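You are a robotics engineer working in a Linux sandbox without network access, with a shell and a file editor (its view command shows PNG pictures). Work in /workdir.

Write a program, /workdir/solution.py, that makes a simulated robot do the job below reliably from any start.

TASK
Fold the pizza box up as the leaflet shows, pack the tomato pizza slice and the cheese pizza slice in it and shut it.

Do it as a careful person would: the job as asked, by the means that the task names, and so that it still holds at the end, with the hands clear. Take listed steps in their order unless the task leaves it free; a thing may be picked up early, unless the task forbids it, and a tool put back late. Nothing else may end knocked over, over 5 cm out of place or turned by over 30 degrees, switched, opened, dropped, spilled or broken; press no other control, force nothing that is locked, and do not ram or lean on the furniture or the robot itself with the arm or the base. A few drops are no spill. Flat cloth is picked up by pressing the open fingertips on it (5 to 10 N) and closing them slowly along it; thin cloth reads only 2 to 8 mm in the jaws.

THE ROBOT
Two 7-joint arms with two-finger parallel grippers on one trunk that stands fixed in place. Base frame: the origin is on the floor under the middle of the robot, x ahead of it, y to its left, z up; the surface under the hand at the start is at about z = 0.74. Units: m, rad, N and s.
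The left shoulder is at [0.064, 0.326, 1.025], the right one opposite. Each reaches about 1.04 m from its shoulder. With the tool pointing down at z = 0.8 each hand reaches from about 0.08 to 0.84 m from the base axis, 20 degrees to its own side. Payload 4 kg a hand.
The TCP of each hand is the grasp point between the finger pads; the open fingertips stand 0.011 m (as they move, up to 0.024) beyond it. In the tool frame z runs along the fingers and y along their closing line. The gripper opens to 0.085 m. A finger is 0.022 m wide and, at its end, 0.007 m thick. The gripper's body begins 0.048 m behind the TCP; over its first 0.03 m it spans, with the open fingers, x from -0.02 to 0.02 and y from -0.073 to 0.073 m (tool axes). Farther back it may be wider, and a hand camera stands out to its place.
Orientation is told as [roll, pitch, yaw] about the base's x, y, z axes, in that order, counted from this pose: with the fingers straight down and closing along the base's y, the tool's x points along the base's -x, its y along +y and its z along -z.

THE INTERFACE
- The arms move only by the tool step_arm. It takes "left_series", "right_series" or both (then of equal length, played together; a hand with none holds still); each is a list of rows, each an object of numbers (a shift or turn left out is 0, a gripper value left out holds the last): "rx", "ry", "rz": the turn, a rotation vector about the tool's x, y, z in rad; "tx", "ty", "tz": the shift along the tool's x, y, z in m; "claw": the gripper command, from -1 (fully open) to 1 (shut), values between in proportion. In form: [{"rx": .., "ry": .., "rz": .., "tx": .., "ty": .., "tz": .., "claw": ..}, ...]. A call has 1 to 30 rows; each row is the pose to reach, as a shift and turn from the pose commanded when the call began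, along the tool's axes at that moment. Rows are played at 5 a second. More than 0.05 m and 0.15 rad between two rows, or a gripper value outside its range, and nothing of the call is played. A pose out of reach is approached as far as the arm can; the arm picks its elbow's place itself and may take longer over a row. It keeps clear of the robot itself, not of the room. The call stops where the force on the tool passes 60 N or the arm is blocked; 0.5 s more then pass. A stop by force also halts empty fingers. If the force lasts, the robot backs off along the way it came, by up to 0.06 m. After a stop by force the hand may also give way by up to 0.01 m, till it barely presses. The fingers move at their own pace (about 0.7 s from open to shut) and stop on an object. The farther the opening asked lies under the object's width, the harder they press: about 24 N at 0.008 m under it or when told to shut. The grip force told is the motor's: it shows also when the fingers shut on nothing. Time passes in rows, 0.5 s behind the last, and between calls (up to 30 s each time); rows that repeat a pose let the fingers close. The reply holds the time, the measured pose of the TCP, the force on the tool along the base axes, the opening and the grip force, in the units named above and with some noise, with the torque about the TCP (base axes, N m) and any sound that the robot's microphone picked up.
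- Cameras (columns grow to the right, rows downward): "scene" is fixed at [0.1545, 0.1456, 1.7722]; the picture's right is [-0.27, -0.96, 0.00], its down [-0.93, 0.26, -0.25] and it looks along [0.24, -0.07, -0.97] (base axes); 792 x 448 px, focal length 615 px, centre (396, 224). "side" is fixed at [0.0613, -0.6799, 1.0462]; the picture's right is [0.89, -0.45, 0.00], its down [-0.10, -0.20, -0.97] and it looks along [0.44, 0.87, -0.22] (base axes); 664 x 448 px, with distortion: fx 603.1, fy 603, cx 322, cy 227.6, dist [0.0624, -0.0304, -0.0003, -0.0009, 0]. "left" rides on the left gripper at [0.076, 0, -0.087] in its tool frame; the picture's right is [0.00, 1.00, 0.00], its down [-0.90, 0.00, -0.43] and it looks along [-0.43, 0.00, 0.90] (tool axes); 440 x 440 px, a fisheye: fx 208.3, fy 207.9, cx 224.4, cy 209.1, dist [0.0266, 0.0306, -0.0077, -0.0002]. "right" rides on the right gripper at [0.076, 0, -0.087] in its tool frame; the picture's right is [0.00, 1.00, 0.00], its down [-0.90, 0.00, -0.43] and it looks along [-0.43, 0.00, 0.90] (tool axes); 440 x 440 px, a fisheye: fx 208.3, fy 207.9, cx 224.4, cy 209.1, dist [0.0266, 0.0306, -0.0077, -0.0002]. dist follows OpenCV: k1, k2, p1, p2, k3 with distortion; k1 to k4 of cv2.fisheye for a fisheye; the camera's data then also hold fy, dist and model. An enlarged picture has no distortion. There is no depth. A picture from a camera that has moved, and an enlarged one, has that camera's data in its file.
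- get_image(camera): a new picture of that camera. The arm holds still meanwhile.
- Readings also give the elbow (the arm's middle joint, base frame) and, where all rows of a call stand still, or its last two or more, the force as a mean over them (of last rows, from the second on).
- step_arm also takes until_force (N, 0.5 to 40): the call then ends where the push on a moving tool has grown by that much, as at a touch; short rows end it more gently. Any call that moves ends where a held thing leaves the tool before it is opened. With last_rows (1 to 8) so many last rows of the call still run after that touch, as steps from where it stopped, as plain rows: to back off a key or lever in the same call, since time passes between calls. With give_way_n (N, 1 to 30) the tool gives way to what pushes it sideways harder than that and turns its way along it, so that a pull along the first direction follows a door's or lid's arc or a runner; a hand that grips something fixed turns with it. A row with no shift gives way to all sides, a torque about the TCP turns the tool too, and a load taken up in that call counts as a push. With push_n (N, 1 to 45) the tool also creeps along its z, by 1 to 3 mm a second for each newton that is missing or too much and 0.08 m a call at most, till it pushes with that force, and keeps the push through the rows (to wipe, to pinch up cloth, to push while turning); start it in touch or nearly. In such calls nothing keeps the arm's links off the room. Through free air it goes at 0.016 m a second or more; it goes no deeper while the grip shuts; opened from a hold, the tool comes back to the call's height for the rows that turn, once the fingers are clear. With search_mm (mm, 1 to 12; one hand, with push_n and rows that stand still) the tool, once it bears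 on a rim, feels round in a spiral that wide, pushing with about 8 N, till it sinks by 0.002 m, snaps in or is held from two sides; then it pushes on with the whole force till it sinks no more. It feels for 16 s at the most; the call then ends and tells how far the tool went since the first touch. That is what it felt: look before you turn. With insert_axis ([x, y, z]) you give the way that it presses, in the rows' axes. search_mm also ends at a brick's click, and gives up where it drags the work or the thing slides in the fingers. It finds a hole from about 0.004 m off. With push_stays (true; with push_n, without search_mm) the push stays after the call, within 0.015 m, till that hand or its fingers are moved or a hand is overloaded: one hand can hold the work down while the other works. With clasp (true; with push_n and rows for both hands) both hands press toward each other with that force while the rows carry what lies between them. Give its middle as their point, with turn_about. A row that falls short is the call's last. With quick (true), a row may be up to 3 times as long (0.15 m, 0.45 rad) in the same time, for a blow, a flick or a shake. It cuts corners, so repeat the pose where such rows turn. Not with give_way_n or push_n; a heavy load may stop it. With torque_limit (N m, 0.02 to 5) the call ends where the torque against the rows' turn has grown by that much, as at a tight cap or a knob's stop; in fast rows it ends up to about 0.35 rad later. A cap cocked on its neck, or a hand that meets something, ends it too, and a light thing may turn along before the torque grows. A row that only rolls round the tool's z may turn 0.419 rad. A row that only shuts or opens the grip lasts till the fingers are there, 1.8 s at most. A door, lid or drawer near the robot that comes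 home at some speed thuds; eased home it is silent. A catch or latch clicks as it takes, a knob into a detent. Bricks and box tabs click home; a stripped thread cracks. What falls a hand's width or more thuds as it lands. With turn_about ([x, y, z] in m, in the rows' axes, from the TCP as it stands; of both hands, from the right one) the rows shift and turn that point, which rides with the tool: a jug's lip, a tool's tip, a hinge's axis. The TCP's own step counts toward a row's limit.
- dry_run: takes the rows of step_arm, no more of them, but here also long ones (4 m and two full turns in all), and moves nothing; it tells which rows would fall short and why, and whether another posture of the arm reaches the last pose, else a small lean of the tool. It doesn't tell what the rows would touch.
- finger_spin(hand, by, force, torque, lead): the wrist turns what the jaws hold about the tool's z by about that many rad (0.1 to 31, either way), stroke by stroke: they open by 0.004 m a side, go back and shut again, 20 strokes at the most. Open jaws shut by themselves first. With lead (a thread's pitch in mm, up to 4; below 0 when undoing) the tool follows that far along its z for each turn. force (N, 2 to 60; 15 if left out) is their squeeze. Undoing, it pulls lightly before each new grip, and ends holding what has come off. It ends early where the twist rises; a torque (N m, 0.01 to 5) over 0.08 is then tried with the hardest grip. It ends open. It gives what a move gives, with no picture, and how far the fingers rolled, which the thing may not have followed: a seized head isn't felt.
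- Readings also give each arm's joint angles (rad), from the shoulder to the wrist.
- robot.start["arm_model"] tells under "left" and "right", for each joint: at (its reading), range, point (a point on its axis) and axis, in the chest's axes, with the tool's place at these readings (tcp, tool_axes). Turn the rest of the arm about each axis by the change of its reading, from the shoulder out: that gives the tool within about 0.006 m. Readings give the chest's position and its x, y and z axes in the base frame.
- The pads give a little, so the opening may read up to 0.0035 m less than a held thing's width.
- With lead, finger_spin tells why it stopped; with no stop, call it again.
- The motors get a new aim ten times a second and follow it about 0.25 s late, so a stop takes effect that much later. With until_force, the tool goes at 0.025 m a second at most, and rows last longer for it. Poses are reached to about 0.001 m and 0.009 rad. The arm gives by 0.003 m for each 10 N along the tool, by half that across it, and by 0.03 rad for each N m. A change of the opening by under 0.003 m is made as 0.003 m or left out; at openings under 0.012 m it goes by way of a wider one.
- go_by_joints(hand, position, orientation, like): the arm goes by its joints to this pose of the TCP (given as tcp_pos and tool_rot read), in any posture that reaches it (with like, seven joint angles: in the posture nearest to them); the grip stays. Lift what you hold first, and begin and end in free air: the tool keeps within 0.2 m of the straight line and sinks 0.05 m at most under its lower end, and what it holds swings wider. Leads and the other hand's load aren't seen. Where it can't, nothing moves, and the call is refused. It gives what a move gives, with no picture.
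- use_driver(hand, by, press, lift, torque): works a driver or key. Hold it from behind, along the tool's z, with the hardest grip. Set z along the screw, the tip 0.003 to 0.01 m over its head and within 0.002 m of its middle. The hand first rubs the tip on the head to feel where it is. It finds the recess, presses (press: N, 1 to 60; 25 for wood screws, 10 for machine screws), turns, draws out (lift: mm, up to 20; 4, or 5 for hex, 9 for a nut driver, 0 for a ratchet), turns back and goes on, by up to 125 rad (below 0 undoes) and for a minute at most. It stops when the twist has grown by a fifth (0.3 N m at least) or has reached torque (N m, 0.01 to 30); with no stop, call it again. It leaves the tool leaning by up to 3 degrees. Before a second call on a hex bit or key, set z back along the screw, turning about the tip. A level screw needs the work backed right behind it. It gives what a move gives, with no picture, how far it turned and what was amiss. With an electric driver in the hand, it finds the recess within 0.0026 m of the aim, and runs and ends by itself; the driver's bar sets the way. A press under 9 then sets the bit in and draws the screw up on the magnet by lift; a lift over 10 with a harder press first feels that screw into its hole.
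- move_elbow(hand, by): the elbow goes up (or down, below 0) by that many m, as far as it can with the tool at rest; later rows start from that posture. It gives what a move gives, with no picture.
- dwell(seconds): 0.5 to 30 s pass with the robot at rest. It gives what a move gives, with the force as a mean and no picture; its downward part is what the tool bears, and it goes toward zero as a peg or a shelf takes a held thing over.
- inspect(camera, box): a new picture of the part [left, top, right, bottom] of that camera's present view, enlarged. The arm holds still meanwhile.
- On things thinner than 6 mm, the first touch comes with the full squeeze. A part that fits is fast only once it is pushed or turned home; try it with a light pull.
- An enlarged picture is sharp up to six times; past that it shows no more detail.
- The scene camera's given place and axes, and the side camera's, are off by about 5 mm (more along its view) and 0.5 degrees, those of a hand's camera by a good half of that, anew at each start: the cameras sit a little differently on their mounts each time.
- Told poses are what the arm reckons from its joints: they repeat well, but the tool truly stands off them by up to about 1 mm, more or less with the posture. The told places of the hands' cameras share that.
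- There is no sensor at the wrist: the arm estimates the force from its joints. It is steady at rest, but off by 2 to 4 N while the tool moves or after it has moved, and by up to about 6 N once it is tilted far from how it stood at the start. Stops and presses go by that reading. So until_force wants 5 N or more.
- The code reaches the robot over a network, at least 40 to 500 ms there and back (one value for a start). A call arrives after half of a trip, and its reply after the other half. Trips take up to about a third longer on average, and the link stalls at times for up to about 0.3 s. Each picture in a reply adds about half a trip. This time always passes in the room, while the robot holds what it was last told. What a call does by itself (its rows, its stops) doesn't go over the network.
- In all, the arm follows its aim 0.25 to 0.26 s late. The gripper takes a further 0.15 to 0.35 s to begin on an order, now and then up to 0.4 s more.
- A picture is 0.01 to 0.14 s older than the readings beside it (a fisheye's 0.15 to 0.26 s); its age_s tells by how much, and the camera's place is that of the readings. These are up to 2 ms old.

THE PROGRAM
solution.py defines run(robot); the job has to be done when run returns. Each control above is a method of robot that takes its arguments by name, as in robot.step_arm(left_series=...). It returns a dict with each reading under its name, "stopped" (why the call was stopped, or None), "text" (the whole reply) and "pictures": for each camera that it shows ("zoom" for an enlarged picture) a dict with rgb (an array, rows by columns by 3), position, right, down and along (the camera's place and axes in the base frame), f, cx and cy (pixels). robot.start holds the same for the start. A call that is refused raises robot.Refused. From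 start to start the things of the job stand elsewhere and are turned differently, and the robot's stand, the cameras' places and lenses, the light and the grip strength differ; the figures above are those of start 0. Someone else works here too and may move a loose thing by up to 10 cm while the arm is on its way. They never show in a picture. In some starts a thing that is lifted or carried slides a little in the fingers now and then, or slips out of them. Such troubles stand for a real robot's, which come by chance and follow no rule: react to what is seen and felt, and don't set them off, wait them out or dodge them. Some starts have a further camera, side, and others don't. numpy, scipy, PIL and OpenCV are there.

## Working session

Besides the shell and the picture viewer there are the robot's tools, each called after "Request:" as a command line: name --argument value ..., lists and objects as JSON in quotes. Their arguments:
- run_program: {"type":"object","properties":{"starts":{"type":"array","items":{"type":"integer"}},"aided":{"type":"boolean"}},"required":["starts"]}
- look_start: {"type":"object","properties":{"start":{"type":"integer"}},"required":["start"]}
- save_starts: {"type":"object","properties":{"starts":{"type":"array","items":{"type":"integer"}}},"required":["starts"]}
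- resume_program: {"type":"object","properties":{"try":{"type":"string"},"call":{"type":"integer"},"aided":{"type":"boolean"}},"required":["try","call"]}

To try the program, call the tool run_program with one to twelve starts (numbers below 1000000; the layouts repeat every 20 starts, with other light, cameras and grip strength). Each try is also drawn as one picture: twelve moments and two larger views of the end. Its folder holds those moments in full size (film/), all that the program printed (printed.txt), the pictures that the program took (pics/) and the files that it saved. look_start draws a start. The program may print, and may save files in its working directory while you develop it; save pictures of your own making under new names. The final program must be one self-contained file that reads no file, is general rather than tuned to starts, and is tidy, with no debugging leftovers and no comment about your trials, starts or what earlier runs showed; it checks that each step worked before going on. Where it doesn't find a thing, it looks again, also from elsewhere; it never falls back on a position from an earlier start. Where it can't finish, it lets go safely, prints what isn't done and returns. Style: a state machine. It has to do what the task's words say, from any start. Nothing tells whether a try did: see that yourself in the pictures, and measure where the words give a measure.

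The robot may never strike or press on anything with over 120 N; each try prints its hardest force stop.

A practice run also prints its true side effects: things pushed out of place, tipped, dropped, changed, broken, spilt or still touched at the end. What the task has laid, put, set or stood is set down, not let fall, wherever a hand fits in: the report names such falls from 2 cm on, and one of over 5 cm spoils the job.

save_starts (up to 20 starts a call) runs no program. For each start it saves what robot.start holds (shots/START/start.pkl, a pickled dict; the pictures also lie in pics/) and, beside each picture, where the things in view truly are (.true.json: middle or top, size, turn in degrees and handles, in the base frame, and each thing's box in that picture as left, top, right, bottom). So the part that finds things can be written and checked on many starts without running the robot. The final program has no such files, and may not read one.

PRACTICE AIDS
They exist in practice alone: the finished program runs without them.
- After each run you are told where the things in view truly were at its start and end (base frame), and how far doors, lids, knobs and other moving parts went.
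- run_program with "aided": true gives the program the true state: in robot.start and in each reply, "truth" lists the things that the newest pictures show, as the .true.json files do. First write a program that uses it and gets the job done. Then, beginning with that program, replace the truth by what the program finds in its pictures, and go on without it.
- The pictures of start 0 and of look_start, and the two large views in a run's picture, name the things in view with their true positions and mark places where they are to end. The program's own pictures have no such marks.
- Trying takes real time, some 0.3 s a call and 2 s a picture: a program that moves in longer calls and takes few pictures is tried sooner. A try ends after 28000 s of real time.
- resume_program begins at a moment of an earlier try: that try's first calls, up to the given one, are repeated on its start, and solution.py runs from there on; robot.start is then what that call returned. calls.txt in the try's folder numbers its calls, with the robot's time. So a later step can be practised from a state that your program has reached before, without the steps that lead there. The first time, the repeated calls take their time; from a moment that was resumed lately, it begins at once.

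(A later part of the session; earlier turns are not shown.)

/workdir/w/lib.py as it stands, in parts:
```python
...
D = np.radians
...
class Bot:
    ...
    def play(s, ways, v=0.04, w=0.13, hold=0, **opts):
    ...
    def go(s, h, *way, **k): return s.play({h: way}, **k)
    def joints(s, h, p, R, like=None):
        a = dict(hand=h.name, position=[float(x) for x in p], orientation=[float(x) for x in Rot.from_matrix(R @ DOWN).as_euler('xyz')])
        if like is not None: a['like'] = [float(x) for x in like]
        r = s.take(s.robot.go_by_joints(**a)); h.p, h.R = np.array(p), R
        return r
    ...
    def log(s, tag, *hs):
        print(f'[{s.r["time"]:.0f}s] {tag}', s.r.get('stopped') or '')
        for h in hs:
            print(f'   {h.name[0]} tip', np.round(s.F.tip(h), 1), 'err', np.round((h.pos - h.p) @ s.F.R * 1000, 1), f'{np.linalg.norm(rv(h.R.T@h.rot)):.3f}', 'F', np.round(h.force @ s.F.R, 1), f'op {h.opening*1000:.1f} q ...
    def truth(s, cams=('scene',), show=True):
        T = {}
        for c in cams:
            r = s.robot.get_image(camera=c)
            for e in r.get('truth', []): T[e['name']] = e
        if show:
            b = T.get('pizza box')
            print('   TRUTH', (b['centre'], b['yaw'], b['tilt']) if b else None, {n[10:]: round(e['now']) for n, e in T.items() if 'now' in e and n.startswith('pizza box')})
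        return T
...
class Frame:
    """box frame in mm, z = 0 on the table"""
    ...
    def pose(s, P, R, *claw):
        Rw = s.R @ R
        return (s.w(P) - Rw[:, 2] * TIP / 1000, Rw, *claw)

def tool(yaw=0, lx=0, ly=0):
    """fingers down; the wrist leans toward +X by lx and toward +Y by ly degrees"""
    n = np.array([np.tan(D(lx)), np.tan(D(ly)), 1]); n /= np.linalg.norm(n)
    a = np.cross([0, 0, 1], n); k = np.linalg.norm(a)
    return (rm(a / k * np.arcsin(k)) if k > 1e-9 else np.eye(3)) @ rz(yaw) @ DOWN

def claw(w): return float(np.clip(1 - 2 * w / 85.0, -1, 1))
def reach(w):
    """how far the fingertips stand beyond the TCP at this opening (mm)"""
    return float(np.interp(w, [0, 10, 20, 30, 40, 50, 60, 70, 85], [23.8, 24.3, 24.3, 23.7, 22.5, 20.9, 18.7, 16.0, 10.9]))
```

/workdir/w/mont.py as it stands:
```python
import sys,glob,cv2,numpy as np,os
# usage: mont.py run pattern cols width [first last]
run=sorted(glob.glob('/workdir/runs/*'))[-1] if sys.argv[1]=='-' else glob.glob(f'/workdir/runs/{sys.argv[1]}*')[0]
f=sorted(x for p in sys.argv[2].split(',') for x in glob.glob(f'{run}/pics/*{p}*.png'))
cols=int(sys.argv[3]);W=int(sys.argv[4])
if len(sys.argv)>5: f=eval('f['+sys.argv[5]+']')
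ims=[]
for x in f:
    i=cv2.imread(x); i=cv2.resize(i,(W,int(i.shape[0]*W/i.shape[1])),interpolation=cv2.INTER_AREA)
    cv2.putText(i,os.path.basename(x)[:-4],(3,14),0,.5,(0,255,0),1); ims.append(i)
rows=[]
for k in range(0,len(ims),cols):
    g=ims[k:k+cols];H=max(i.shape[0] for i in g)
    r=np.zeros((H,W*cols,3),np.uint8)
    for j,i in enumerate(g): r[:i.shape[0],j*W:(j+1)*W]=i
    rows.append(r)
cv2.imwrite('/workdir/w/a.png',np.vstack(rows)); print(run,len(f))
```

Request:
run_program --starts '[1]' --aided true

```text
start 1: the program ran to its end; ended at 101 s after 35 calls; force stops 0; side effects: carry is still touched; picture: runs/008_start1/film.png
truly, at the start (base frame, m): pizza box middle [0.409, 0.178, 0.741], turned 0.0 degrees; tomato pizza slice middle [0.425, -0.104, 0.757], turned 1.0 degrees; pizza box inside top [0.409, 0.18, 0.743], turned 0.0 degrees; cheese pizza slice middle [0.513, -0.103, 0.757], turned 1.0 degrees; clear pane middle [0.473, -0.25, 0.794], turned 0.0 degrees; pizza box right side middle [0.515, 0.177, 0.741], turned to 0.0 degrees (shut 90.0, open 0.0); pizza box right back ear middle [0.516, 0.288, 0.741], turned to 0.0 degrees (shut 90.0, open 0.0); pizza box back wall middle [0.41, 0.289, 0.741], turned to -0.0 degrees (shut 90.0, open 0.0); pizza box right front ear middle [0.514, 0.065, 0.741], turned to -0.0 degrees (shut 90.0, open 0.0); pizza board middle [0.469, -0.103, 0.744], turned -89.0 degrees; pizza box front wall middle [0.408, 0.068, 0.741], turned to -0.0 degrees (shut 90.0, open 0.0); yellow sign middle [0.473, -0.31, 0.765], turned 0.0 degrees; pane holder middle [0.473, -0.28, 0.752], turned 0.0 degrees; leaflet middle [0.783, 0.156, 0.873], turned -104.0 degrees; pizza box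 wall top middle [0.408, 0.04, 0.741], turned to 0.0 degrees (shut 90.0, open 0.0); pizza box right lid wing middle [0.507, 0.397, 0.741], turned to 0.0 degrees (shut 90.0, open 0.0)
truly, at the end (base frame, m): pizza box middle [0.409, 0.182, 0.741], turned 0.0 degrees; tomato pizza slice middle [0.425, -0.104, 0.757], turned 1.0 degrees; pizza box inside top [0.409, 0.184, 0.743], turned 0.0 degrees; cheese pizza slice middle [0.513, -0.103, 0.757], turned 1.0 degrees; pizza box right side middle [0.502, 0.182, 0.763], turned to 62.9 degrees (shut 90.0, open 0.0); pizza box left side middle [0.303, 0.182, 0.742], turned to 0.1 degrees (shut 90.0, open 0.0); pizza box front wall middle [0.409, 0.072, 0.742], turned to 0.0 degrees (shut 90.0, open 0.0); pizza box left front ear middle [0.304, 0.07, 0.742], turned to 0.0 degrees (shut 90.0, open 0.0); pizza box wall top middle [0.409, 0.044, 0.742], turned to -0.0 degrees (shut 90.0, open 0.0); pizza box right front ear middle [0.502, 0.07, 0.763], turned to -0.0 degrees (shut 90.0, open 0.0); pizza box right back ear middle [0.501, 0.293, 0.763], turned to 0.0 degrees (shut 90.0, open 0.0); pizza box inner wall middle [0.409, 0.017, 0.742], turned to -0.0 degrees (shut 90.0, open 0.0); pizza box back wall middle [0.409, 0.293, 0.741], turned to 0.1 degrees (shut 90.0, open 0.0); pizza box left back ear middle [0.304, 0.292, 0.742], turned to 0.1 degrees (shut 90.0, open 0.0); leaflet middle [0.783, 0.156, 0.873], turned -104.0 degrees; pizza box right lid wing middle [0.504, 0.402, 0.742], turned to -0.0 degrees (shut 90.0, open 0.0)
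truly, parts that move: pizza box right side turns from 90 (shut) to 0 (open) degrees: 0 at the start, 0 to 120.5 on the way, 62.9 at the end; pizza box right back ear turns from 90 (shut) to 0 (open) degrees: 0 at the start, 0 to 0 on the way, 0 at the end; pizza box back wall turns from 90 (shut) to 0 (open) degrees: -0 at the start, -0 to 0.1 on the way, 0.1 at the end; pizza box right front ear turns from 90 (shut) to 0 (open) degrees: -0 at the start, -0 to -0 on the way, -0 at the end; pizza box front wall turns from 90 (shut) to 0 (open) degrees: -0 at the start, -0 to -0 on the way, 0 at the end; pizza box wall top turns from 90 (shut) to 0 (open) degrees: 0 at the start, 0 to 0 on the way, -0 at the end; pizza box right lid wing turns from 90 (shut) to 0 (open) degrees: 0 at the start, 0 to 0 on the way, -0 at the end; pizza box left side turns from 90 (shut) to 0 (open) degrees: 0 at the start, 0 to 0.1 on the way, 0.1 at the end
[6s] hold 
   r tip [-40.1 -30.2   2.5] err [-0.1 -0.2 15.5] 0.003 F [-1.9 -8.3 30. ] op 0.0 q [ 0.7  1.  -0.6  1.4  0.6  0.9  1.7]
[12s] in 
   l tip [102.2   0.9   0.2] err [9.3 0.9 2.5] 0.024 F [11.3  1.4 -0.2] op 52.0 q [ 0.2  0.8 -0.2  1.6  0.2  0.8  1.1]
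   ANGLE 1.2 [0.409, 0.18, 0.741] 0
[14s] arc 
   l tip [95.1  1.5 23.7] err [7.1 1.5 2.2] 0.021 F [9.1 1.1 0.6] op 51.6 q [ 0.2  0.8 -0.2  1.7  0.2  0.8  1.1]
   ANGLE 30.8 [0.408, 0.18, 0.741] 0
   ANGLE 9.5 [0.408, 0.18, 0.741] 0
[20s] push 45 
   l tip [129.8   0.3  24. ] err [10.1  0.3  6.5] 0.028 F [13.3  1.4  3.7] op 0.0 q [ 0.2  0.8 -0.2  1.7  0.2  0.7  1.1]
   ANGLE 38.9 [0.408, 0.18, 0.741] 0
   ANGLE 16.0 [0.408, 0.181, 0.741] 0
[26s] push 70 
   l tip [109.1  -0.2  28.9] err [ 3.1 -0.2  3.1] 0.009 F [ 3.  -0.5  2.5] op 0.0 q [ 0.2  0.7 -0.2  1.7  0.2  0.7  1.1]
   ANGLE 72.2 [0.408, 0.181, 0.741] 0
   ANGLE 35.7 [0.408, 0.181, 0.741] 0
[32s] push 90 
   l tip [93.7 -0.1 36.1] err [ 0.1 -0.1  0.1] 0.005 F [ 2.4 -0.9 -3.7] op 0.0 q [ 0.2  0.7 -0.2  1.8  0.2  0.7  1.1]
   ANGLE 91.0 [0.408, 0.181, 0.741] 0
   ANGLE 46.1 [0.408, 0.181, 0.741] 0
[38s] push 110 
   l tip [82.1 -0.4 36.7] err [ 0.8 -0.4  0.9] 0.006 F [ 1.6  0.9 -1.3] op 0.0 q [ 0.2  0.7 -0.2  1.8  0.2  0.7  1.1]
   ANGLE 105.3 [0.408, 0.181, 0.741] 0
   ANGLE 54.3 [0.408, 0.181, 0.741] 0
[46s] push 130 
   l tip [71.7 -0.3 31.8] err [ 1.1 -0.3  2.2] 0.007 F [ 2.  -0.2  1.2] op 0.0 q [ 0.2  0.7 -0.2  1.8  0.2  0.6  1. ]
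   ANGLE 120.5 [0.408, 0.181, 0.741] 0
   ANGLE 63.0 [0.408, 0.181, 0.741] 0
   ANGLE 62.9 [0.409, 0.182, 0.741] 0
   ANGLE 62.9 [0.409, 0.182, 0.741] 0
```

```bash
cd /workdir
cat >> w/lib.py <<'E'

Z = np.array([0, 0, 1.0]); X = np.array([1.0, 0, 0]); Y = np.array([0, 1.0, 0])
def cs(a): return np.cos(D(a))
def sn(a): return np.sin(D(a))
def ori(cam, lx=0, ly=0): return tool(cam - 180, lx, ly)
def edge_pose(F, P, R, w, u):
    """inner tip edge of the finger on side u at P"""
    y = R[:, 1] * np.sign(R[:, 1] @ u)
    return F.pose(np.array(P, float) - y * w / 2 + R[:, 2] * (24 - reach(w)), R, claw(w))
def start_frame(robot):
    T = {e['name']: e for e in robot.start['truth']}
    c = np.array(T['pizza box']['centre']); yaw = T['pizza box']['yaw']
    return Frame(c[0], c[1], yaw)
def flip(b):
    L, R = b.L, b.Rr
    b.play({L: [(L.p + Z * (1.1 - L.p[2]), L.R, 1)], R: [(R.p + Z * (1.1 - R.p[2]), R.R, 1)]})
    b.joints(L, [0.42, 0.36, 1.08], ori(90), [-0.7, 0.6, -1.3, 1.6, -2.5, -1.4, 1.0])
    b.joints(R, [0.42, -0.2, 1.08], ori(-90), [-0.3, 0.6, -1.2, 1.5, -2.5, -1.4, 0.6])
E
cat > w/st.py <<'E'
def hold(b, h, P, R, depth=16):
    F = b.F
    b.go(h, F.pose([P[0], P[1], 12], R, 1))
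    b.go(h, F.pose([P[0], P[1], 3 - depth], R), v=0.005)

def lift_side(b, h, cam, sg, y, top=78):
    F = b.F; u = X * sg; R = ori(cam, 6 * sg); w = 50
    P = lambda d, z: edge_pose(F, [sg * (81.5 + d), y, z], R, w, u)
    b.go(h, P(54, 70), P(54, 8)); b.go(h, P(53, -1.8), P(36, -1.8), v=.003)
    b.log('in', h)
    b.go(h, *[P((36 + t / 30) * cs(t), (48 - t / 10) * sn(t) - 2) for t in range(3, top + 1, 3)])
    b.log('arc', h)

def push_path(t, L=48, r=38):
    """tip (outward, up) from the hinge line with the panel at t degrees"""
    if t <= 90: return L * cs(t) + 1.5 * sn(t) + 12.5, 1.5 + L * sn(t) - 12
    k = min(1, (t - 90) / 45)
    return r * cs(t) + 1.5 * sn(t) + 12.5 - 5.5 * k, 1.5 + (r - 2 + 2 * k) * sn(t) - 1.5 * cs(t)

def press_side(b, h, cam, sg, y, top):
    F = b.F; R = ori(cam)
    Q = lambda d, z, ly=0: F.pose([sg * (81.5 + d), y, z], R, 1)
    b.go(h, (h.p + Z * 0.012 + F.R @ X * sg * 0.004, h.R), (h.p + Z * 0.03, h.R))
    d, z = push_path(35)
    b.go(h, Q(d + 4, 62), Q(d + 4, 62), Q(d + 4, 62), Q(d + 4, z))
    b.go(h, *[Q(*push_path(t)) for t in np.arange(40, top + 1, 5)], hold=1)
    b.log('pressed', h)
    return Q
E
cat > w/e2.py <<'E'
def run(robot):
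    b = Bot(robot); L, R = b.L, b.Rr
    F = b.F = start_frame(robot)
    flip(b); b.log('flip', L, R)
    b.play({R: [F.pose([-35, -55, 120], ori(-90, 0, -5), 1)], L: [F.pose([110, 40, 120], ori(90), claw(50))]})
    hold(b, R, [-35, -55], ori(-90, 0, -5)); b.log('hold', R)
    lift_side(b, L, 90, 1, 45); b.truth(('side',))
    Q = press_side(b, L, 90, 1, 45, 165); b.truth(('side',))
    b.go(L, *[Q(*push_path(t)) for t in np.arange(160, 80, -10)], Q(25, 70)); b.truth(('side',))
    b.go(R, F.pose([-35, -55, 70], ori(-90, 0, -5), 1))
    b.play({R: [F.pose([-110, -45, 80], ori(-90), claw(50))], L: [F.pose([30, 55, 70], ori(90, 0, 5), 1)]})
    hold(b, L, [30, 55], ori(90, 0, 5)); b.log('hold', L)
    lift_side(b, R, -90, -1, -45); b.truth(('side',))
    Q = press_side(b, R, -90, -1, -45, 180); b.truth(('side',))
    b.go(R, *[Q(*push_path(t)) for t in np.arange(160, 80, -10)], Q(25, 70)); b.truth(('side',))
    b.go(L, F.pose([30, 55, 70], ori(90, 0, 5), 1)); b.truth(('side',))
E
cat > mk.sh <<'E'
#!/bin/bash
cat /workdir/w/lib.py /workdir/w/st.py /workdir/w/$1.py > /workdir/solution.py && python3 -m py_compile /workdir/solution.py
E
python3 - <<'E'
import re
s=open('/workdir/w/lib.py').read()
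s=s.replace("""{n[10:]: round(e['now']) for n, e in T.items() if 'now' in e and n.startswith('pizza box')})""","""' '.join(f"{''.join(x[0] for x in n[10:].split())}={e['now']:.0f}" for n, e in sorted(T.items()) if 'now' in e and n.startswith('pizza box') and abs(e['now']) > 0.5))""")
open('/workdir/w/lib.py','w').write(s)
E
./mk.sh e2
```

```text
(no output)
```

Request:
run_program --starts '[1]' --aided true

```text
start 1: the program ran to its end; ended at 81 s after 32 calls; force stops 0; side effects: none; picture: runs/009_start1/film.png
truly, at the start (base frame, m): pizza box middle [0.409, 0.178, 0.741], turned 0.0 degrees; tomato pizza slice middle [0.425, -0.104, 0.757], turned 1.0 degrees; pizza box inside top [0.409, 0.18, 0.743], turned 0.0 degrees; cheese pizza slice middle [0.513, -0.103, 0.757], turned 1.0 degrees; clear pane middle [0.473, -0.25, 0.794], turned 0.0 degrees; pizza box right side middle [0.515, 0.177, 0.741], turned to 0.0 degrees (shut 90.0, open 0.0); pizza box right back ear middle [0.516, 0.288, 0.741], turned to 0.0 degrees (shut 90.0, open 0.0); pizza box back wall middle [0.41, 0.289, 0.741], turned to -0.0 degrees (shut 90.0, open 0.0); pizza box right front ear middle [0.514, 0.065, 0.741], turned to -0.0 degrees (shut 90.0, open 0.0); pizza board middle [0.469, -0.103, 0.744], turned -89.0 degrees; pizza box front wall middle [0.408, 0.068, 0.741], turned to -0.0 degrees (shut 90.0, open 0.0); yellow sign middle [0.473, -0.31, 0.765], turned 0.0 degrees; pane holder middle [0.473, -0.28, 0.752], turned 0.0 degrees; leaflet middle [0.783, 0.156, 0.873], turned -104.0 degrees; pizza box wall top middle [0.408, 0.04, 0.741], turned to 0.0 degrees (shut 90.0, open 0.0); pizza box right lid wing middle [0.507, 0.397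, 0.741], turned to 0.0 degrees (shut 90.0, open 0.0)
truly, at the end (base frame, m): pizza box middle [0.41, 0.18, 0.741], turned 2.0 degrees; tomato pizza slice middle [0.425, -0.104, 0.757], turned 1.0 degrees; pizza box inside top [0.41, 0.182, 0.743], turned 2.0 degrees; cheese pizza slice middle [0.513, -0.103, 0.757], turned 1.0 degrees; pizza box left side middle [0.305, 0.176, 0.742], turned to 0.1 degrees (shut 90.0, open 0.0); pizza box back wall middle [0.405, 0.291, 0.742], turned to 0.1 degrees (shut 90.0, open 0.0); pizza box left front ear middle [0.309, 0.063, 0.742], turned to 0.0 degrees (shut 90.0, open 0.0); pizza box right side middle [0.516, 0.185, 0.742], turned to 0.2 degrees (shut 90.0, open 0.0); pizza box right back ear middle [0.511, 0.295, 0.742], turned to 0.3 degrees (shut 90.0, open 0.0); pizza box front wall middle [0.415, 0.069, 0.742], turned to 0.1 degrees (shut 90.0, open 0.0); pizza box wall top middle [0.416, 0.042, 0.742], turned to -0.0 degrees (shut 90.0, open 0.0); pizza box left back ear middle [0.3, 0.286, 0.742], turned to 0.2 degrees (shut 90.0, open 0.0); pizza box inner wall middle [0.417, 0.015, 0.742], turned to -0.0 degrees (shut 90.0, open 0.0); pizza box lid middle [0.401, 0.396, 0.742], turned to -0.2 degrees (shut 90.0, open 0.0); pizza box right lid wing middle [0.496, 0.403, 0.742], turned to -0.0 degrees (shut 90.0, open 0.0); pizza box right front ear middle [0.52, 0.072, 0.742], turned to 0.0 degrees (shut 90.0, open 0.0)
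truly, parts that move: pizza box right side turns from 90 (shut) to 0 (open) degrees: 0 at the start, 0 to 0.2 on the way, 0.2 at the end; pizza box right back ear turns from 90 (shut) to 0 (open) degrees: 0 at the start, 0 to 0.3 on the way, 0.3 at the end; pizza box back wall turns from 90 (shut) to 0 (open) degrees: -0 at the start, -0 to 0.3 on the way, 0.1 at the end; pizza box right front ear turns from 90 (shut) to 0 (open) degrees: -0 at the start, -0 to -0 on the way, 0 at the end; pizza box front wall turns from 90 (shut) to 0 (open) degrees: -0 at the start, -0 to 0.1 on the way, 0.1 at the end; pizza box wall top turns from 90 (shut) to 0 (open) degrees: 0 at the start, 0 to 0 on the way, -0 at the end; pizza box right lid wing turns from 90 (shut) to 0 (open) degrees: 0 at the start, 0 to 0 on the way, -0 at the end; pizza box inner wall turns from 90 (shut) to 0 (open) degrees: 0 at the start, 0 to 0 on the way, -0 at the end
[23s] flip 
   l tip [ 11.7 182.1 316.2] err [0.7 0.1 0.2] 0.002 F [-2.  -2.4  2.2] op 0.0 q [-1.1  0.5 -1.5  1.6 -2.7 -1.5  1.2]
   r tip [  10.9 -378.7  316.3] err [-0.1 -0.7  0.3] 0.003 F [0.2 0.2 0.2] op 0.0 q [-0.5  0.5 -1.4  1.5 -2.7 -1.5  0.8]
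[29s] hold 
   r tip [-34.4 -55.8   3.3] err [ 0.4 -0.5 16.3] 0.013 F [-3.  -8.2 30.4] op 0.0 q [ 0.5  1.  -0.8  1.5 -2.3 -0.9 -0. ]
[33s] in 
   l tip [100.4  49.   -0.3] err [7.7 3.9 2. ] 0.022 F [11.1  5.  -0.7] op 51.2 q [-0.3  1.  -0.9  1.7 -2.3 -1.   0.6]
[39s] arc 
   l tip [64.2 44.7 37.3] err [-0.1 -0.3  0.5] 0.000 F [-2.4  0.4  0.1] op 49.6 q [-0.3  0.9 -1.   1.8 -2.3 -1.   0.6]
   TRUTH ([0.406, 0.181, 0.741], 1.0, 0) 
[48s] pressed 
   l tip [51.8 44.  12.5] err [-0.4 -1.  -0.3] 0.002 F [-2.5 -0.2 -0.2] op 0.0 q [-0.3  0.9 -0.9  1.9 -2.2 -0.8  0.4]
   TRUTH ([0.407, 0.181, 0.741], 1.0, 0) 
   TRUTH ([0.407, 0.182, 0.741], 1.0, 0) 
[57s] hold 
   l tip [29.9 55.5  3. ] err [-0.2  0.  16. ] 0.020 F [-9.5  1.8 37.8] op 0.0 q [-0.4  0.9 -0.9  2.  -2.1 -0.7  0.4]
[61s] in 
   r tip [-102.3  -44.6   -0.6] err [-9.6  0.4  1.7] 0.023 F [-11.   -3.6   7.1] op 51.6 q [ 0.7  1.  -0.8  1.6 -2.2 -0.9 -0.2]
[67s] arc 
   r tip [-63.5 -45.3  36.3] err [ 0.8 -0.4 -0.5] 0.004 F [2.2 0.2 0.9] op 50.0 q [ 0.6  1.  -0.8  1.5 -2.3 -1.  -0.2]
   TRUTH ([0.411, 0.18, 0.741], 2.0, 0) 
[77s] pressed 
   r tip [-49.6 -45.    3.2] err [ 0.9 -0.1  0.2] 0.005 F [1.2 0.5 0.3] op 0.0 q [ 0.6  1.1 -0.8  1.4 -2.3 -1.  -0. ]
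   TRUTH ([0.411, 0.18, 0.741], 2.0, 0) 
   TRUTH ([0.411, 0.18, 0.741], 2.0, 0) 
   TRUTH ([0.41, 0.18, 0.741], 2.0, 0)
```

```bash
cd /workdir; cat > w/e3.py <<'E'
def run(robot):
    b = Bot(robot); L, R = b.L, b.Rr
    F = b.F = start_frame(robot)
    flip(b)
    b.play({R: [F.pose([-35, 0, 120], ori(-90), 1)], L: [F.pose([130, 40, 120], ori(90), claw(50))]})
    hold(b, R, [-35, 0], ori(-90), 18)
    def state():
        T = b.truth(('side',), False); c = np.array(T['pizza box']['centre']); a = T['pizza box right side']
        v = np.array(T['pizza box right back ear']['centre']) - T['pizza box left front ear']['centre'] if 'pizza box left front ear' in T and 'pizza box right back ear' in T else None
        return a['now'], c, (np.degrees(np.arctan2(v[1], v[0]) - np.arctan2(222.5, 211)) if v is not None else T['pizza box']['yaw'])
    base = dict(lean=6, dz=-2.5, dx=12, mis=0, pause=1, step=3, w=50)
    for var in [{}, dict(pause=0), dict(mis=2), dict(mis=-5), dict(lean=3, w=75), dict(lean=10), dict(lean=14), dict(dz=-6), dict(dz=0), dict(dx=8), dict(dx=16), dict(step=11), dict(step=1), {}]:
        p = dict(base, **var)
        a, c, yaw = state(); F = b.F = Frame(c[0], c[1], yaw)
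        Rl = ori(90 + p['mis'], p['lean']); z = 7 * sn(p['lean']) + p['dz']; dx = p['dx']
        P = lambda d, z: edge_pose(F, [81.5 + d, 0, z], Rl, p['w'], X)
        b.go(L, P(56, 20), P(54, 8)); b.go(L, P(52, z), P(48 - dx, z), v=.003, hold=p['pause'])
        e0 = (L.pos - L.p) @ F.R * 1000; f0 = L.force @ F.R
        a1 = state()[0]
        b.go(L, *[P((48 - dx) * cs(t), 48 * sn(t) - 2) for t in list(np.arange(p['step'], 11, p['step'])) + [11]])
        e1 = (L.pos - L.p) @ F.R * 1000; f1 = L.force @ F.R
        print(var, f'rest {a} yaw {yaw:.1f} | in {a1} e', np.round(e0, 1), np.round(f0), '| up', state()[0], np.round(e1, 1), np.round(f1))
        b.go(L, P(56, 9))
E
./mk.sh e3
```

```text
(no output)
```

Request:
run_program --starts '[1]' --aided true

```text
start 1: the program ran to its end; ended at 126 s after 104 calls; force stops 0; side effects: carry is still touched; picture: runs/010_start1/film.png
truly, at the start (base frame, m): pizza box middle [0.409, 0.178, 0.741], turned 0.0 degrees; tomato pizza slice middle [0.425, -0.104, 0.757], turned 1.0 degrees; pizza box inside top [0.409, 0.18, 0.743], turned 0.0 degrees; cheese pizza slice middle [0.513, -0.103, 0.757], turned 1.0 degrees; clear pane middle [0.473, -0.25, 0.794], turned 0.0 degrees; pizza box right side middle [0.515, 0.177, 0.741], turned to 0.0 degrees (shut 90.0, open 0.0); pizza box right back ear middle [0.516, 0.288, 0.741], turned to 0.0 degrees (shut 90.0, open 0.0); pizza box back wall middle [0.41, 0.289, 0.741], turned to -0.0 degrees (shut 90.0, open 0.0); pizza box right front ear middle [0.514, 0.065, 0.741], turned to -0.0 degrees (shut 90.0, open 0.0); pizza board middle [0.469, -0.103, 0.744], turned -89.0 degrees; pizza box front wall middle [0.408, 0.068,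 0.741], turned to -0.0 degrees (shut 90.0, open 0.0); yellow sign middle [0.473, -0.31, 0.765], turned 0.0 degrees; pane holder middle [0.473, -0.28, 0.752], turned 0.0 degrees; leaflet middle [0.783, 0.156, 0.873], turned -104.0 degrees; pizza box wall top middle [0.408, 0.04, 0.741], turned to 0.0 degrees (shut 90.0, open 0.0); pizza box right lid wing middle [0.507, 0.397, 0.741], turned to 0.0 degrees (shut 90.0, open 0.0)
truly, at the end (base frame, m): pizza box middle [0.403, 0.185, 0.741], turned 1.0 degrees; tomato pizza slice middle [0.425, -0.104, 0.757], turned 1.0 degrees; pizza box inside top [0.403, 0.187, 0.743], turned 1.0 degrees; cheese pizza slice middle [0.513, -0.103, 0.757], turned 1.0 degrees; pizza box right side middle [0.509, 0.186, 0.741], turned to 0.0 degrees (shut 90.0, open 0.0); pizza box left side middle [0.297, 0.184, 0.742], turned to 0.1 degrees (shut 90.0, open 0.0); pizza box right back ear middle [0.507, 0.297, 0.742], turned to 0.1 degrees (shut 90.0, open 0.0); pizza box right front ear middle [0.51, 0.074, 0.742], turned to -0.0 degrees (shut 90.0, open 0.0); pizza box front wall middle [0.404, 0.075, 0.742], turned to 0.1 degrees (shut 90.0, open 0.0); pizza box back wall middle [0.402, 0.296, 0.742], turned to 0.1 degrees (shut 90.0, open 0.0); pizza box left back ear middle [0.296, 0.294, 0.742], turned to 0.1 degrees (shut 90.0, open 0.0); pizza box left front ear middle [0.299, 0.072, 0.742], turned to 0.1 degrees (shut 90.0, open 0.0); pizza box wall top middle [0.404, 0.047, 0.742], turned to -0.0 degrees (shut 90.0, open 0.0); pizza box inner wall middle [0.405, 0.02, 0.742], turned to -0.0 degrees (shut 90.0, open 0.0); pizza box lid middle [0.401, 0.402, 0.742], turned to -0.1 degrees (shut 90.0, open 0.0); pizza box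 right lid wing middle [0.496, 0.406, 0.742], turned to -0.0 degrees (shut 90.0, open 0.0)
truly, parts that move: pizza box right side turns from 90 (shut) to 0 (open) degrees: 0 at the start, 0 to 12.5 on the way, 0 at the end; pizza box right back ear turns from 90 (shut) to 0 (open) degrees: 0 at the start, 0 to 0.1 on the way, 0.1 at the end; pizza box back wall turns from 90 (shut) to 0 (open) degrees: -0 at the start, -0 to 0.1 on the way, 0.1 at the end; pizza box right front ear turns from 90 (shut) to 0 (open) degrees: -0 at the start, -0 to -0 on the way, -0 at the end; pizza box front wall turns from 90 (shut) to 0 (open) degrees: -0 at the start, -0 to 0.1 on the way, 0.1 at the end; pizza box wall top turns from 90 (shut) to 0 (open) degrees: 0 at the start, 0 to 0 on the way, -0 at the end; pizza box right lid wing turns from 90 (shut) to 0 (open) degrees: 0 at the start, 0 to 0 on the way, -0 at the end; pizza box inner wall turns from 90 (shut) to 0 (open) degrees: 0 at the start, 0 to 0 on the way, -0 at the end
{} rest 0.0 yaw -0.5 | in 0.4 e [8.9 1.1 2. ] [15.  2. -3.] | up 11.0 [8.5 1.1 1.6] [13.  0. -2.]
{'pause': 0} rest 0.0 yaw -0.5 | in 1.4 e [9.4 0.4 2.5] [14.  1. -2.] | up 11.1 [8.6 0.5 1.6] [13. -1. -2.]
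{'mis': 2} rest 0.0 yaw -0.3 | in 1.8 e [9.7 0.6 3.1] [14.  0. -1.] | up 11.5 [8.8 0.8 2. ] [14.  1. -4.]
{'mis': -5} rest 0.0 yaw -0.1 | in 1.3 e [10.2  0.2  2.4] [15. -1. -1.] | up 10.8 [9.6 0.5 1.9] [14. -0. -3.]
{'lean': 3, 'w': 75} rest 0.1 yaw -0.1 | in 0.9 e [9.8 0.4 2.6] [16. -1. -2.] | up 7.4 [ 8.8  1.5 -1. ] [16. -0. -7.]
{'lean': 10} rest 0.2 yaw 0.2 | in 0.8 e [9.6 0.5 1.9] [14.  1. -0.] | up 10.5 [9.5 0.6 1.6] [14. -0. -3.]
{'lean': 14} rest 0.1 yaw 0.2 | in 0.9 e [9.4 0.  2.2] [15. -1. -1.] | up 9.9 [9.  0.4 1.5] [12. -0. -0.]
{'dz': -6} rest 0.1 yaw 0.2 | in 0.0 e [10.1 -0.3  4.7] [12. -1.  3.] | up 11.7 [ 9.3 -0.1  2. ] [12. -2. -1.]
{'dz': 0} rest 0.0 yaw 0.2 | in 3.9 e [9.5 0.3 2.5] [12.  0. -1.] | up 11.2 [9.5 0.4 2.3] [13.  0. -1.]
{'dx': 8} rest 0.0 yaw 0.2 | in 0.0 e [ 6.7 -0.2  1.8] [ 9. -1. -0.] | up 9.7 [ 6.6 -0.2  0.8] [11. -3. -1.]
{'dx': 16} rest 0.1 yaw 0.3 | in 2.6 e [12.5  0.6  3.5] [18.  1.  1.] | up 12.5 [11.8  0.9  2.6] [19.  1.  0.]
{'step': 11} rest 0.0 yaw 0.5 | in 1.0 e [10.   0.2  2.1] [17. -2. -0.] | up 11.2 [9.4 0.3 1.8] [13.  0. -3.]
{'step': 1} rest 0.0 yaw 0.5 | in 0.9 e [10.   0.3  2.3] [15.  0. -0.] | up 10.6 [9.5 0.4 1.1] [13. -1. -1.]
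{} rest 0.0 yaw 0.6 | in 1.1 e [9.9 0.1 2.4] [17. -3.  0.] | up 11.0 [9.6 0.1 1.7] [14.  0. -2.]
```

```bash
cd /workdir
cat > w/e2.py <<'E'
def run(robot):
    b = Bot(robot); L, R = b.L, b.Rr
    F = b.F = start_frame(robot)
    flip(b); b.log('flip', L, R)
    b.play({R: [F.pose([-35, -45, 120], ori(-90), 1)], L: [F.pose([130, -20, 120], ori(90), claw(50))]})
    hold(b, R, [-35, -45], ori(-90), 18); b.log('hold', R)
    lift_side(b, L, 90, 1, -45); b.truth(('side',))
    Q = press_side(b, L, 90, 1, 55, 165); b.truth(('side',))
    b.go(L, *[Q(*push_path(t)) for t in np.arange(160, 80, -10)], Q(25, 70)); b.truth(('side',))
    b.go(R, F.pose([-35, -45, 70], ori(-90), 1))
    b.play({R: [F.pose([-120, 45, 80], ori(-90), claw(50))], L: [F.pose([35, 45, 70], ori(90), 1)]})
    hold(b, L, [35, 45], ori(90), 18); b.log('hold', L)
    lift_side(b, R, -90, -1, 45); b.truth(('side',))
    Q = press_side(b, R, -90, -1, -55, 180); b.truth(('side',))
    b.go(R, *[Q(*push_path(t)) for t in np.arange(160, 80, -10)], Q(25, 70)); b.truth(('side',))
    b.go(L, F.pose([35, 45, 70], ori(90), 1)); b.truth(('side',))
E
sed -i 's/def lift_side(b, h, cam, sg, y, top=78)/def lift_side(b, h, cam, sg, y, top=60)/; s/d, z = push_path(35)/d, z = push_path(28)/; s/np.arange(40, top + 1, 5)/np.arange(30, top + 1, 5)/' w/st.py; ./mk.sh e2
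```

```text
(no output)
```

Request:
run_program --starts '[1]' --aided true

```text
start 1: the program ran to its end; ended at 82 s after 33 calls; force stops 0; side effects: none; picture: runs/011_start1/film.png
truly, at the start (base frame, m): pizza box middle [0.409, 0.178, 0.741], turned 0.0 degrees; tomato pizza slice middle [0.425, -0.104, 0.757], turned 1.0 degrees; pizza box inside top [0.409, 0.18, 0.743], turned 0.0 degrees; cheese pizza slice middle [0.513, -0.103, 0.757], turned 1.0 degrees; clear pane middle [0.473, -0.25, 0.794], turned 0.0 degrees; pizza box right side middle [0.515, 0.177, 0.741], turned to 0.0 degrees (shut 90.0, open 0.0); pizza box right back ear middle [0.516, 0.288, 0.741], turned to 0.0 degrees (shut 90.0, open 0.0); pizza box back wall middle [0.41, 0.289, 0.741], turned to -0.0 degrees (shut 90.0, open 0.0); pizza box right front ear middle [0.514, 0.065, 0.741], turned to -0.0 degrees (shut 90.0, open 0.0); pizza board middle [0.469, -0.103, 0.744], turned -89.0 degrees; pizza box front wall middle [0.408, 0.068, 0.741], turned to -0.0 degrees (shut 90.0, open 0.0); yellow sign middle [0.473, -0.31, 0.765], turned 0.0 degrees; pane holder middle [0.473, -0.28, 0.752], turned 0.0 degrees; leaflet middle [0.783, 0.156, 0.873], turned -104.0 degrees; pizza box wall top middle [0.408, 0.04, 0.741], turned to 0.0 degrees (shut 90.0, open 0.0); pizza box right lid wing middle [0.507, 0.397, 0.741], turned to 0.0 degrees (shut 90.0, open 0.0)
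truly, at the end (base frame, m): pizza box middle [0.411, 0.179, 0.741], turned 0.0 degrees; tomato pizza slice middle [0.425, -0.104, 0.757], turned 1.0 degrees; pizza box inside top [0.411, 0.181, 0.743], turned 0.0 degrees; cheese pizza slice middle [0.513, -0.103, 0.757], turned 1.0 degrees; pizza box left front ear middle [0.304, 0.068, 0.743], turned to 0.0 degrees (shut 90.0, open 0.0); pizza box left side middle [0.305, 0.18, 0.743], turned to 4.3 degrees (shut 90.0, open 0.0); pizza box right side middle [0.514, 0.179, 0.751], turned to 23.7 degrees (shut 90.0, open 0.0); pizza box back wall middle [0.411, 0.29, 0.742], turned to 0.2 degrees (shut 90.0, open 0.0); pizza box right back ear middle [0.515, 0.289, 0.751], turned to 0.0 degrees (shut 90.0, open 0.0); pizza box front wall middle [0.41, 0.069, 0.742], turned to 0.0 degrees (shut 90.0, open 0.0); pizza box wall top middle [0.41, 0.041, 0.742], turned to -0.0 degrees (shut 90.0, open 0.0); pizza box inner wall middle [0.409, 0.014, 0.742], turned to -0.0 degrees (shut 90.0, open 0.0); pizza box left back ear middle [0.306, 0.29, 0.743], turned to 0.1 degrees (shut 90.0, open 0.0); pizza box right front ear middle [0.513, 0.066, 0.751], turned to 0.0 degrees (shut 90.0, open 0.0); pizza box lid middle [0.412, 0.396, 0.742], turned to -0.3 degrees (shut 90.0, open 0.0); pizza box right lid wing middle [0.508, 0.398, 0.742], turned to 0.0 degrees (shut 90.0, open 0.0)
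truly, parts that move: pizza box right side turns from 90 (shut) to 0 (open) degrees: 0 at the start, 0 to 53.8 on the way, 23.7 at the end; pizza box right back ear turns from 90 (shut) to 0 (open) degrees: 0 at the start, 0 to 0 on the way, 0 at the end; pizza box back wall turns from 90 (shut) to 0 (open) degrees: -0 at the start, -0 to 0.4 on the way, 0.2 at the end; pizza box right front ear turns from 90 (shut) to 0 (open) degrees: -0 at the start, -0 to -0 on the way, 0 at the end; pizza box front wall turns from 90 (shut) to 0 (open) degrees: -0 at the start, -0 to -0 on the way, 0 at the end; pizza box wall top turns from 90 (shut) to 0 (open) degrees: 0 at the start, 0 to 0 on the way, -0 at the end; pizza box right lid wing turns from 90 (shut) to 0 (open) degrees: 0 at the start, 0 to 0 on the way, 0 at the end; pizza box inner wall turns from 90 (shut) to 0 (open) degrees: 0 at the start, 0 to 0 on the way, -0 at the end
[23s] flip 
   l tip [ 11.1 181.8 316. ] err [ 0.1 -0.2  0. ] 0.003 F [-1.6 -0.8 -0.6] op 0.0 q [-1.1  0.5 -1.5  1.6 -2.7 -1.5  1.1]
   r tip [  10.9 -378.2  316. ] err [-0.1 -0.3  0. ] 0.004 F [0.8 0.6 0.7] op 0.0 q [-0.6  0.5 -1.4  1.5 -2.7 -1.5  0.8]
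[29s] hold 
   r tip [-34.4 -45.6   2.9] err [ 0.4 -0.6 17.9] 0.007 F [-4.  -9.6 31.9] op 0.0 q [ 0.6  1.1 -0.8  1.4 -2.3 -1.   0. ]
[33s] in 
   l tip [101.9 -44.1   0.2] err [9.1 1.  2.5] 0.021 F [13.1  0.1 -1.2] op 51.6 q [-0.1  1.1 -0.9  1.6 -2.3 -1.   0.5]
[38s] arc 
   l tip [ 82.3 -43.9  38.1] err [6.5 1.1 4.2] 0.021 F [8.3 3.  4.5] op 51.2 q [-0.1  1.  -0.9  1.6 -2.3 -1.1  0.5]
   TRUTH ([0.408, 0.18, 0.741], 0.0, 0) rs=54
[48s] pressed 
   l tip [51.7 54.4 13.1] err [-0.5 -0.6  0.3] 0.003 F [-1.  -0.1 -2.5] op 0.0 q [-0.3  0.9 -0.9  1.9 -2.2 -0.8  0.5]
   TRUTH ([0.408, 0.181, 0.741], 0.0, 0) rs=24
   TRUTH ([0.409, 0.181, 0.741], 0.0, 0) rs=24
[58s] hold 
   l tip [35.6 44.6  2.1] err [ 0.4 -0.4 17.1] 0.008 F [-8.9  5.6 39.8] op 0.0 q [-0.3  0.9 -0.9  2.  -2.1 -0.8  0.4]
[62s] in 
   r tip [-102.6   45.7   -0.6] err [-9.9  0.7  1.7] 0.018 F [-10.3  -1.2   5. ] op 51.6 q [ 0.8  1.1 -0.8  1.2 -2.2 -1.1 -0.2]
[67s] arc 
   r tip [-75.9  44.6  33.6] err [-0.6 -0.3 -0.3] 0.003 F [-0.2  1.2  1.3] op 50.0 q [ 0.8  1.1 -0.8  1.2 -2.3 -1.2 -0.1]
   TRUTH ([0.411, 0.18, 0.741], 0.0, 0) ls=4 rs=24
[78s] pressed 
   r tip [-50.6 -55.5   3.2] err [-0.1 -0.5  0.2] 0.002 F [0.7 0.1 0.8] op 0.0 q [ 0.5  1.1 -0.8  1.5 -2.3 -1.  -0. ]
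   TRUTH ([0.412, 0.179, 0.741], 0.0, 0) ls=4 rs=24
   TRUTH ([0.412, 0.179, 0.741], 0.0, 0) ls=4 rs=24
   TRUTH ([0.411, 0.179, 0.741], 0.0, 0) ls=4 rs=24
```

```bash
cd /workdir; cat > w/st.py <<'E'
def hold(b, h, P, R, depth=16):
    F = b.F
    b.go(h, F.pose([P[0], P[1], 12], R, 1))
    b.go(h, F.pose([P[0], P[1], 3 - depth], R), v=0.005)

def fold_side(b, h, cam, sg, y1, y2, top):
    F = b.F; u = X * sg; R = ori(cam, 6 * sg); w = 50
    P = lambda d, z, y: edge_pose(F, [sg * (81.5 + d), y, z], R, w, u)
    b.go(h, P(54, 70, y1))
    for k in range(3):
        b.go(h, P(54, 8, y1)); b.go(h, P(53, -1.8, y1), P(33, -1.8, y1), v=.004)
        b.go(h, *[P(34 * cs(t), 45 * sn(t) - 2, y1) for t in range(4, 37, 4)])
        e = (h.pos - h.p) @ F.R @ u * 1000
        b.log('arc', h)
        b.go(h, P(54, 26, y1))
        if e > 3: break
    b.go(h, P(54, 12, y2)); b.go(h, P(53, 1.5, y2), P(40, 1.5, y2), v=.005)
    arc = lambda t: P((40 - min(t, 90) / 30) * cs(t) + 1.5 * sn(t), 1.5 + (40 - min(t, 90) / 30) * sn(t) + 1.5 * (t > 120), y2)
    b.go(h, *[arc(t) for t in np.linspace(6, top, 28)], hold=2); b.log('pressed', h); b.truth(('side',))
    b.go(h, *[arc(t) for t in np.linspace(top, 85, 6)[1:]], P(8, 70, y2)); b.truth(('side',))
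E
cat > w/e2.py <<'E'
def run(robot):
    b = Bot(robot); L, R = b.L, b.Rr
    F = b.F = start_frame(robot)
    flip(b)
    b.play({R: [F.pose([-40, -50, 120], ori(-90), 1)], L: [F.pose([130, -20, 120], ori(90), claw(50))]})
    hold(b, R, [-40, -50], ori(-90), 18); b.log('hold', R)
    fold_side(b, L, 90, 1, -50, 60, 168)
    b.go(R, F.pose([-40, -50, 70], ori(-90), 1))
    b.play({R: [F.pose([-120, 0, 80], ori(-90), claw(50))], L: [F.pose([40, 50, 70], ori(90), 1)]})
    hold(b, L, [40, 50], ori(90), 16); b.log('hold', L)
    fold_side(b, R, -90, -1, 50, -60, 182)
    b.go(L, F.pose([40, 50, 70], ori(90), 1)); b.truth(('side',))
E
./mk.sh e2
```

```text
(no output)
```

Request:
run_program --starts '[1]' --aided true

```text
start 1: the program ran to its end; ended at 78 s after 34 calls; force stops 0; side effects: none; picture: runs/012_start1/film.png
truly, at the start (base frame, m): pizza box middle [0.409, 0.178, 0.741], turned 0.0 degrees; tomato pizza slice middle [0.425, -0.104, 0.757], turned 1.0 degrees; pizza box inside top [0.409, 0.18, 0.743], turned 0.0 degrees; cheese pizza slice middle [0.513, -0.103, 0.757], turned 1.0 degrees; clear pane middle [0.473, -0.25, 0.794], turned 0.0 degrees; pizza box right side middle [0.515, 0.177, 0.741], turned to 0.0 degrees (shut 90.0, open 0.0); pizza box right back ear middle [0.516, 0.288, 0.741], turned to 0.0 degrees (shut 90.0, open 0.0); pizza box back wall middle [0.41, 0.289, 0.741], turned to -0.0 degrees (shut 90.0, open 0.0); pizza box right front ear middle [0.514, 0.065, 0.741], turned to -0.0 degrees (shut 90.0, open 0.0); pizza board middle [0.469, -0.103, 0.744], turned -89.0 degrees; pizza box front wall middle [0.408, 0.068, 0.741], turned to -0.0 degrees (shut 90.0, open 0.0); yellow sign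 middle [0.473, -0.31, 0.765], turned 0.0 degrees; pane holder middle [0.473, -0.28, 0.752], turned 0.0 degrees; leaflet middle [0.783, 0.156, 0.873], turned -104.0 degrees; pizza box wall top middle [0.408, 0.04, 0.741], turned to 0.0 degrees (shut 90.0, open 0.0); pizza box right lid wing middle [0.507, 0.397, 0.741], turned to 0.0 degrees (shut 90.0, open 0.0)
truly, at the end (base frame, m): pizza box middle [0.411, 0.179, 0.741], turned 0.0 degrees; tomato pizza slice middle [0.425, -0.104, 0.757], turned 1.0 degrees; pizza box inside top [0.411, 0.181, 0.743], turned 0.0 degrees; cheese pizza slice middle [0.513, -0.103, 0.757], turned 1.0 degrees; pizza box left front ear middle [0.309, 0.072, 0.763], turned to -35.1 degrees (shut 90.0, open 0.0); pizza box left side middle [0.326, 0.179, 0.765], turned to 82.2 degrees (shut 90.0, open 0.0); pizza box right side middle [0.498, 0.179, 0.765], turned to 75.6 degrees (shut 90.0, open 0.0); pizza box right back ear middle [0.502, 0.289, 0.764], turned to -9.4 degrees (shut 90.0, open 0.0); pizza box back wall middle [0.411, 0.29, 0.742], turned to 0.2 degrees (shut 90.0, open 0.0); pizza box front wall middle [0.411, 0.069, 0.742], turned to 0.0 degrees (shut 90.0, open 0.0); pizza box wall top middle [0.411, 0.041, 0.742], turned to -0.0 degrees (shut 90.0, open 0.0); pizza box inner wall middle [0.411, 0.014, 0.742], turned to -0.0 degrees (shut 90.0, open 0.0); pizza box left back ear middle [0.31, 0.285, 0.763], turned to -35.1 degrees (shut 90.0, open 0.0); pizza box right front ear middle [0.503, 0.067, 0.764], turned to -9.4 degrees (shut 90.0, open 0.0); pizza box lid middle [0.411, 0.396, 0.742], turned to -0.3 degrees (shut 90.0, open 0.0); pizza box right lid wing middle [0.506, 0.399, 0.742], turned to 0.0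 degrees (shut 90.0, open 0.0)
truly, parts that move: pizza box right side turns from 90 (shut) to 0 (open) degrees: 0 at the start, 0 to 145.9 on the way, 75.6 at the end; pizza box right back ear turns from 90 (shut) to 0 (open) degrees: 0 at the start, -24.6 to 0 on the way, -9.4 at the end; pizza box back wall turns from 90 (shut) to 0 (open) degrees: -0 at the start, -0 to 0.4 on the way, 0.2 at the end; pizza box right front ear turns from 90 (shut) to 0 (open) degrees: -0 at the start, -24.6 to -0 on the way, -9.4 at the end; pizza box front wall turns from 90 (shut) to 0 (open) degrees: -0 at the start, -0 to 0.1 on the way, 0 at the end; pizza box wall top turns from 90 (shut) to 0 (open) degrees: 0 at the start, 0 to 0 on the way, -0 at the end; pizza box right lid wing turns from 90 (shut) to 0 (open) degrees: 0 at the start, 0 to 0 on the way, 0 at the end; pizza box inner wall turns from 90 (shut) to 0 (open) degrees: 0 at the start, 0 to 0 on the way, -0 at the end
[29s] hold 
   r tip [-40.4 -50.    2.6] err [-0.5  0.  17.6] 0.004 F [ -4.3 -11.2  32.3] op 0.0 q [ 0.6  1.1 -0.8  1.4 -2.3 -1.  -0. ]
[35s] arc 
   l tip [ 91.4 -48.6  27.7] err [7.1 1.5 3.8] 0.023 F [9.2 1.3 1.5] op 51.2 q [-0.1  1.  -0.9  1.6 -2.3 -1.1  0.5]
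[47s] pressed 
   l tip [28.7 59.3 18.9] err [ 7.6 -0.7  8.7] 0.030 F [ 6.4  1.6 13.9] op 51.6 q [-0.4  0.9 -0.9  1.9 -2.3 -0.9  0.5]
   TRUTH ([0.407, 0.181, 0.741], 0.0, 0) rbe=-25 rfe=-25 rs=146
   TRUTH ([0.407, 0.181, 0.741], 0.0, 0) rbe=-9 rfe=-9 rs=76
[56s] hold 
   l tip [40.4 50.1  2.3] err [ 0.3  0.  15.3] 0.007 F [-8.2  5.6 35.6] op 0.0 q [-0.3  0.9 -0.9  2.  -2.1 -0.8  0.4]
[63s] arc 
   r tip [-94.2  50.7  23. ] err [-10.    0.7  -0.9] 0.020 F [-8.5 -0.4  0.5] op 51.2 q [ 0.8  1.1 -0.8  1.2 -2.3 -1.2 -0.1]
[74s] pressed 
   r tip [-26.4 -59.    9.4] err [-6.7  0.9  8.2] 0.018 F [-8.2 -4.9 16.3] op 52.8 q [ 0.6  1.  -0.8  1.5 -2.2 -1.  -0.1]
   TRUTH ([0.412, 0.179, 0.741], 0.0, 0) lbe=-74 lfe=-74 ls=160 rbe=-9 rfe=-9 rs=76
   TRUTH ([0.412, 0.179, 0.741], 0.0, 0) lbe=-35 lfe=-35 ls=82 rbe=-9 rfe=-9 rs=76
   TRUTH ([0.411, 0.179, 0.741], 0.0, 0) lbe=-35 lfe=-35 ls=82 rbe=-9 rfe=-9 rs=76
```

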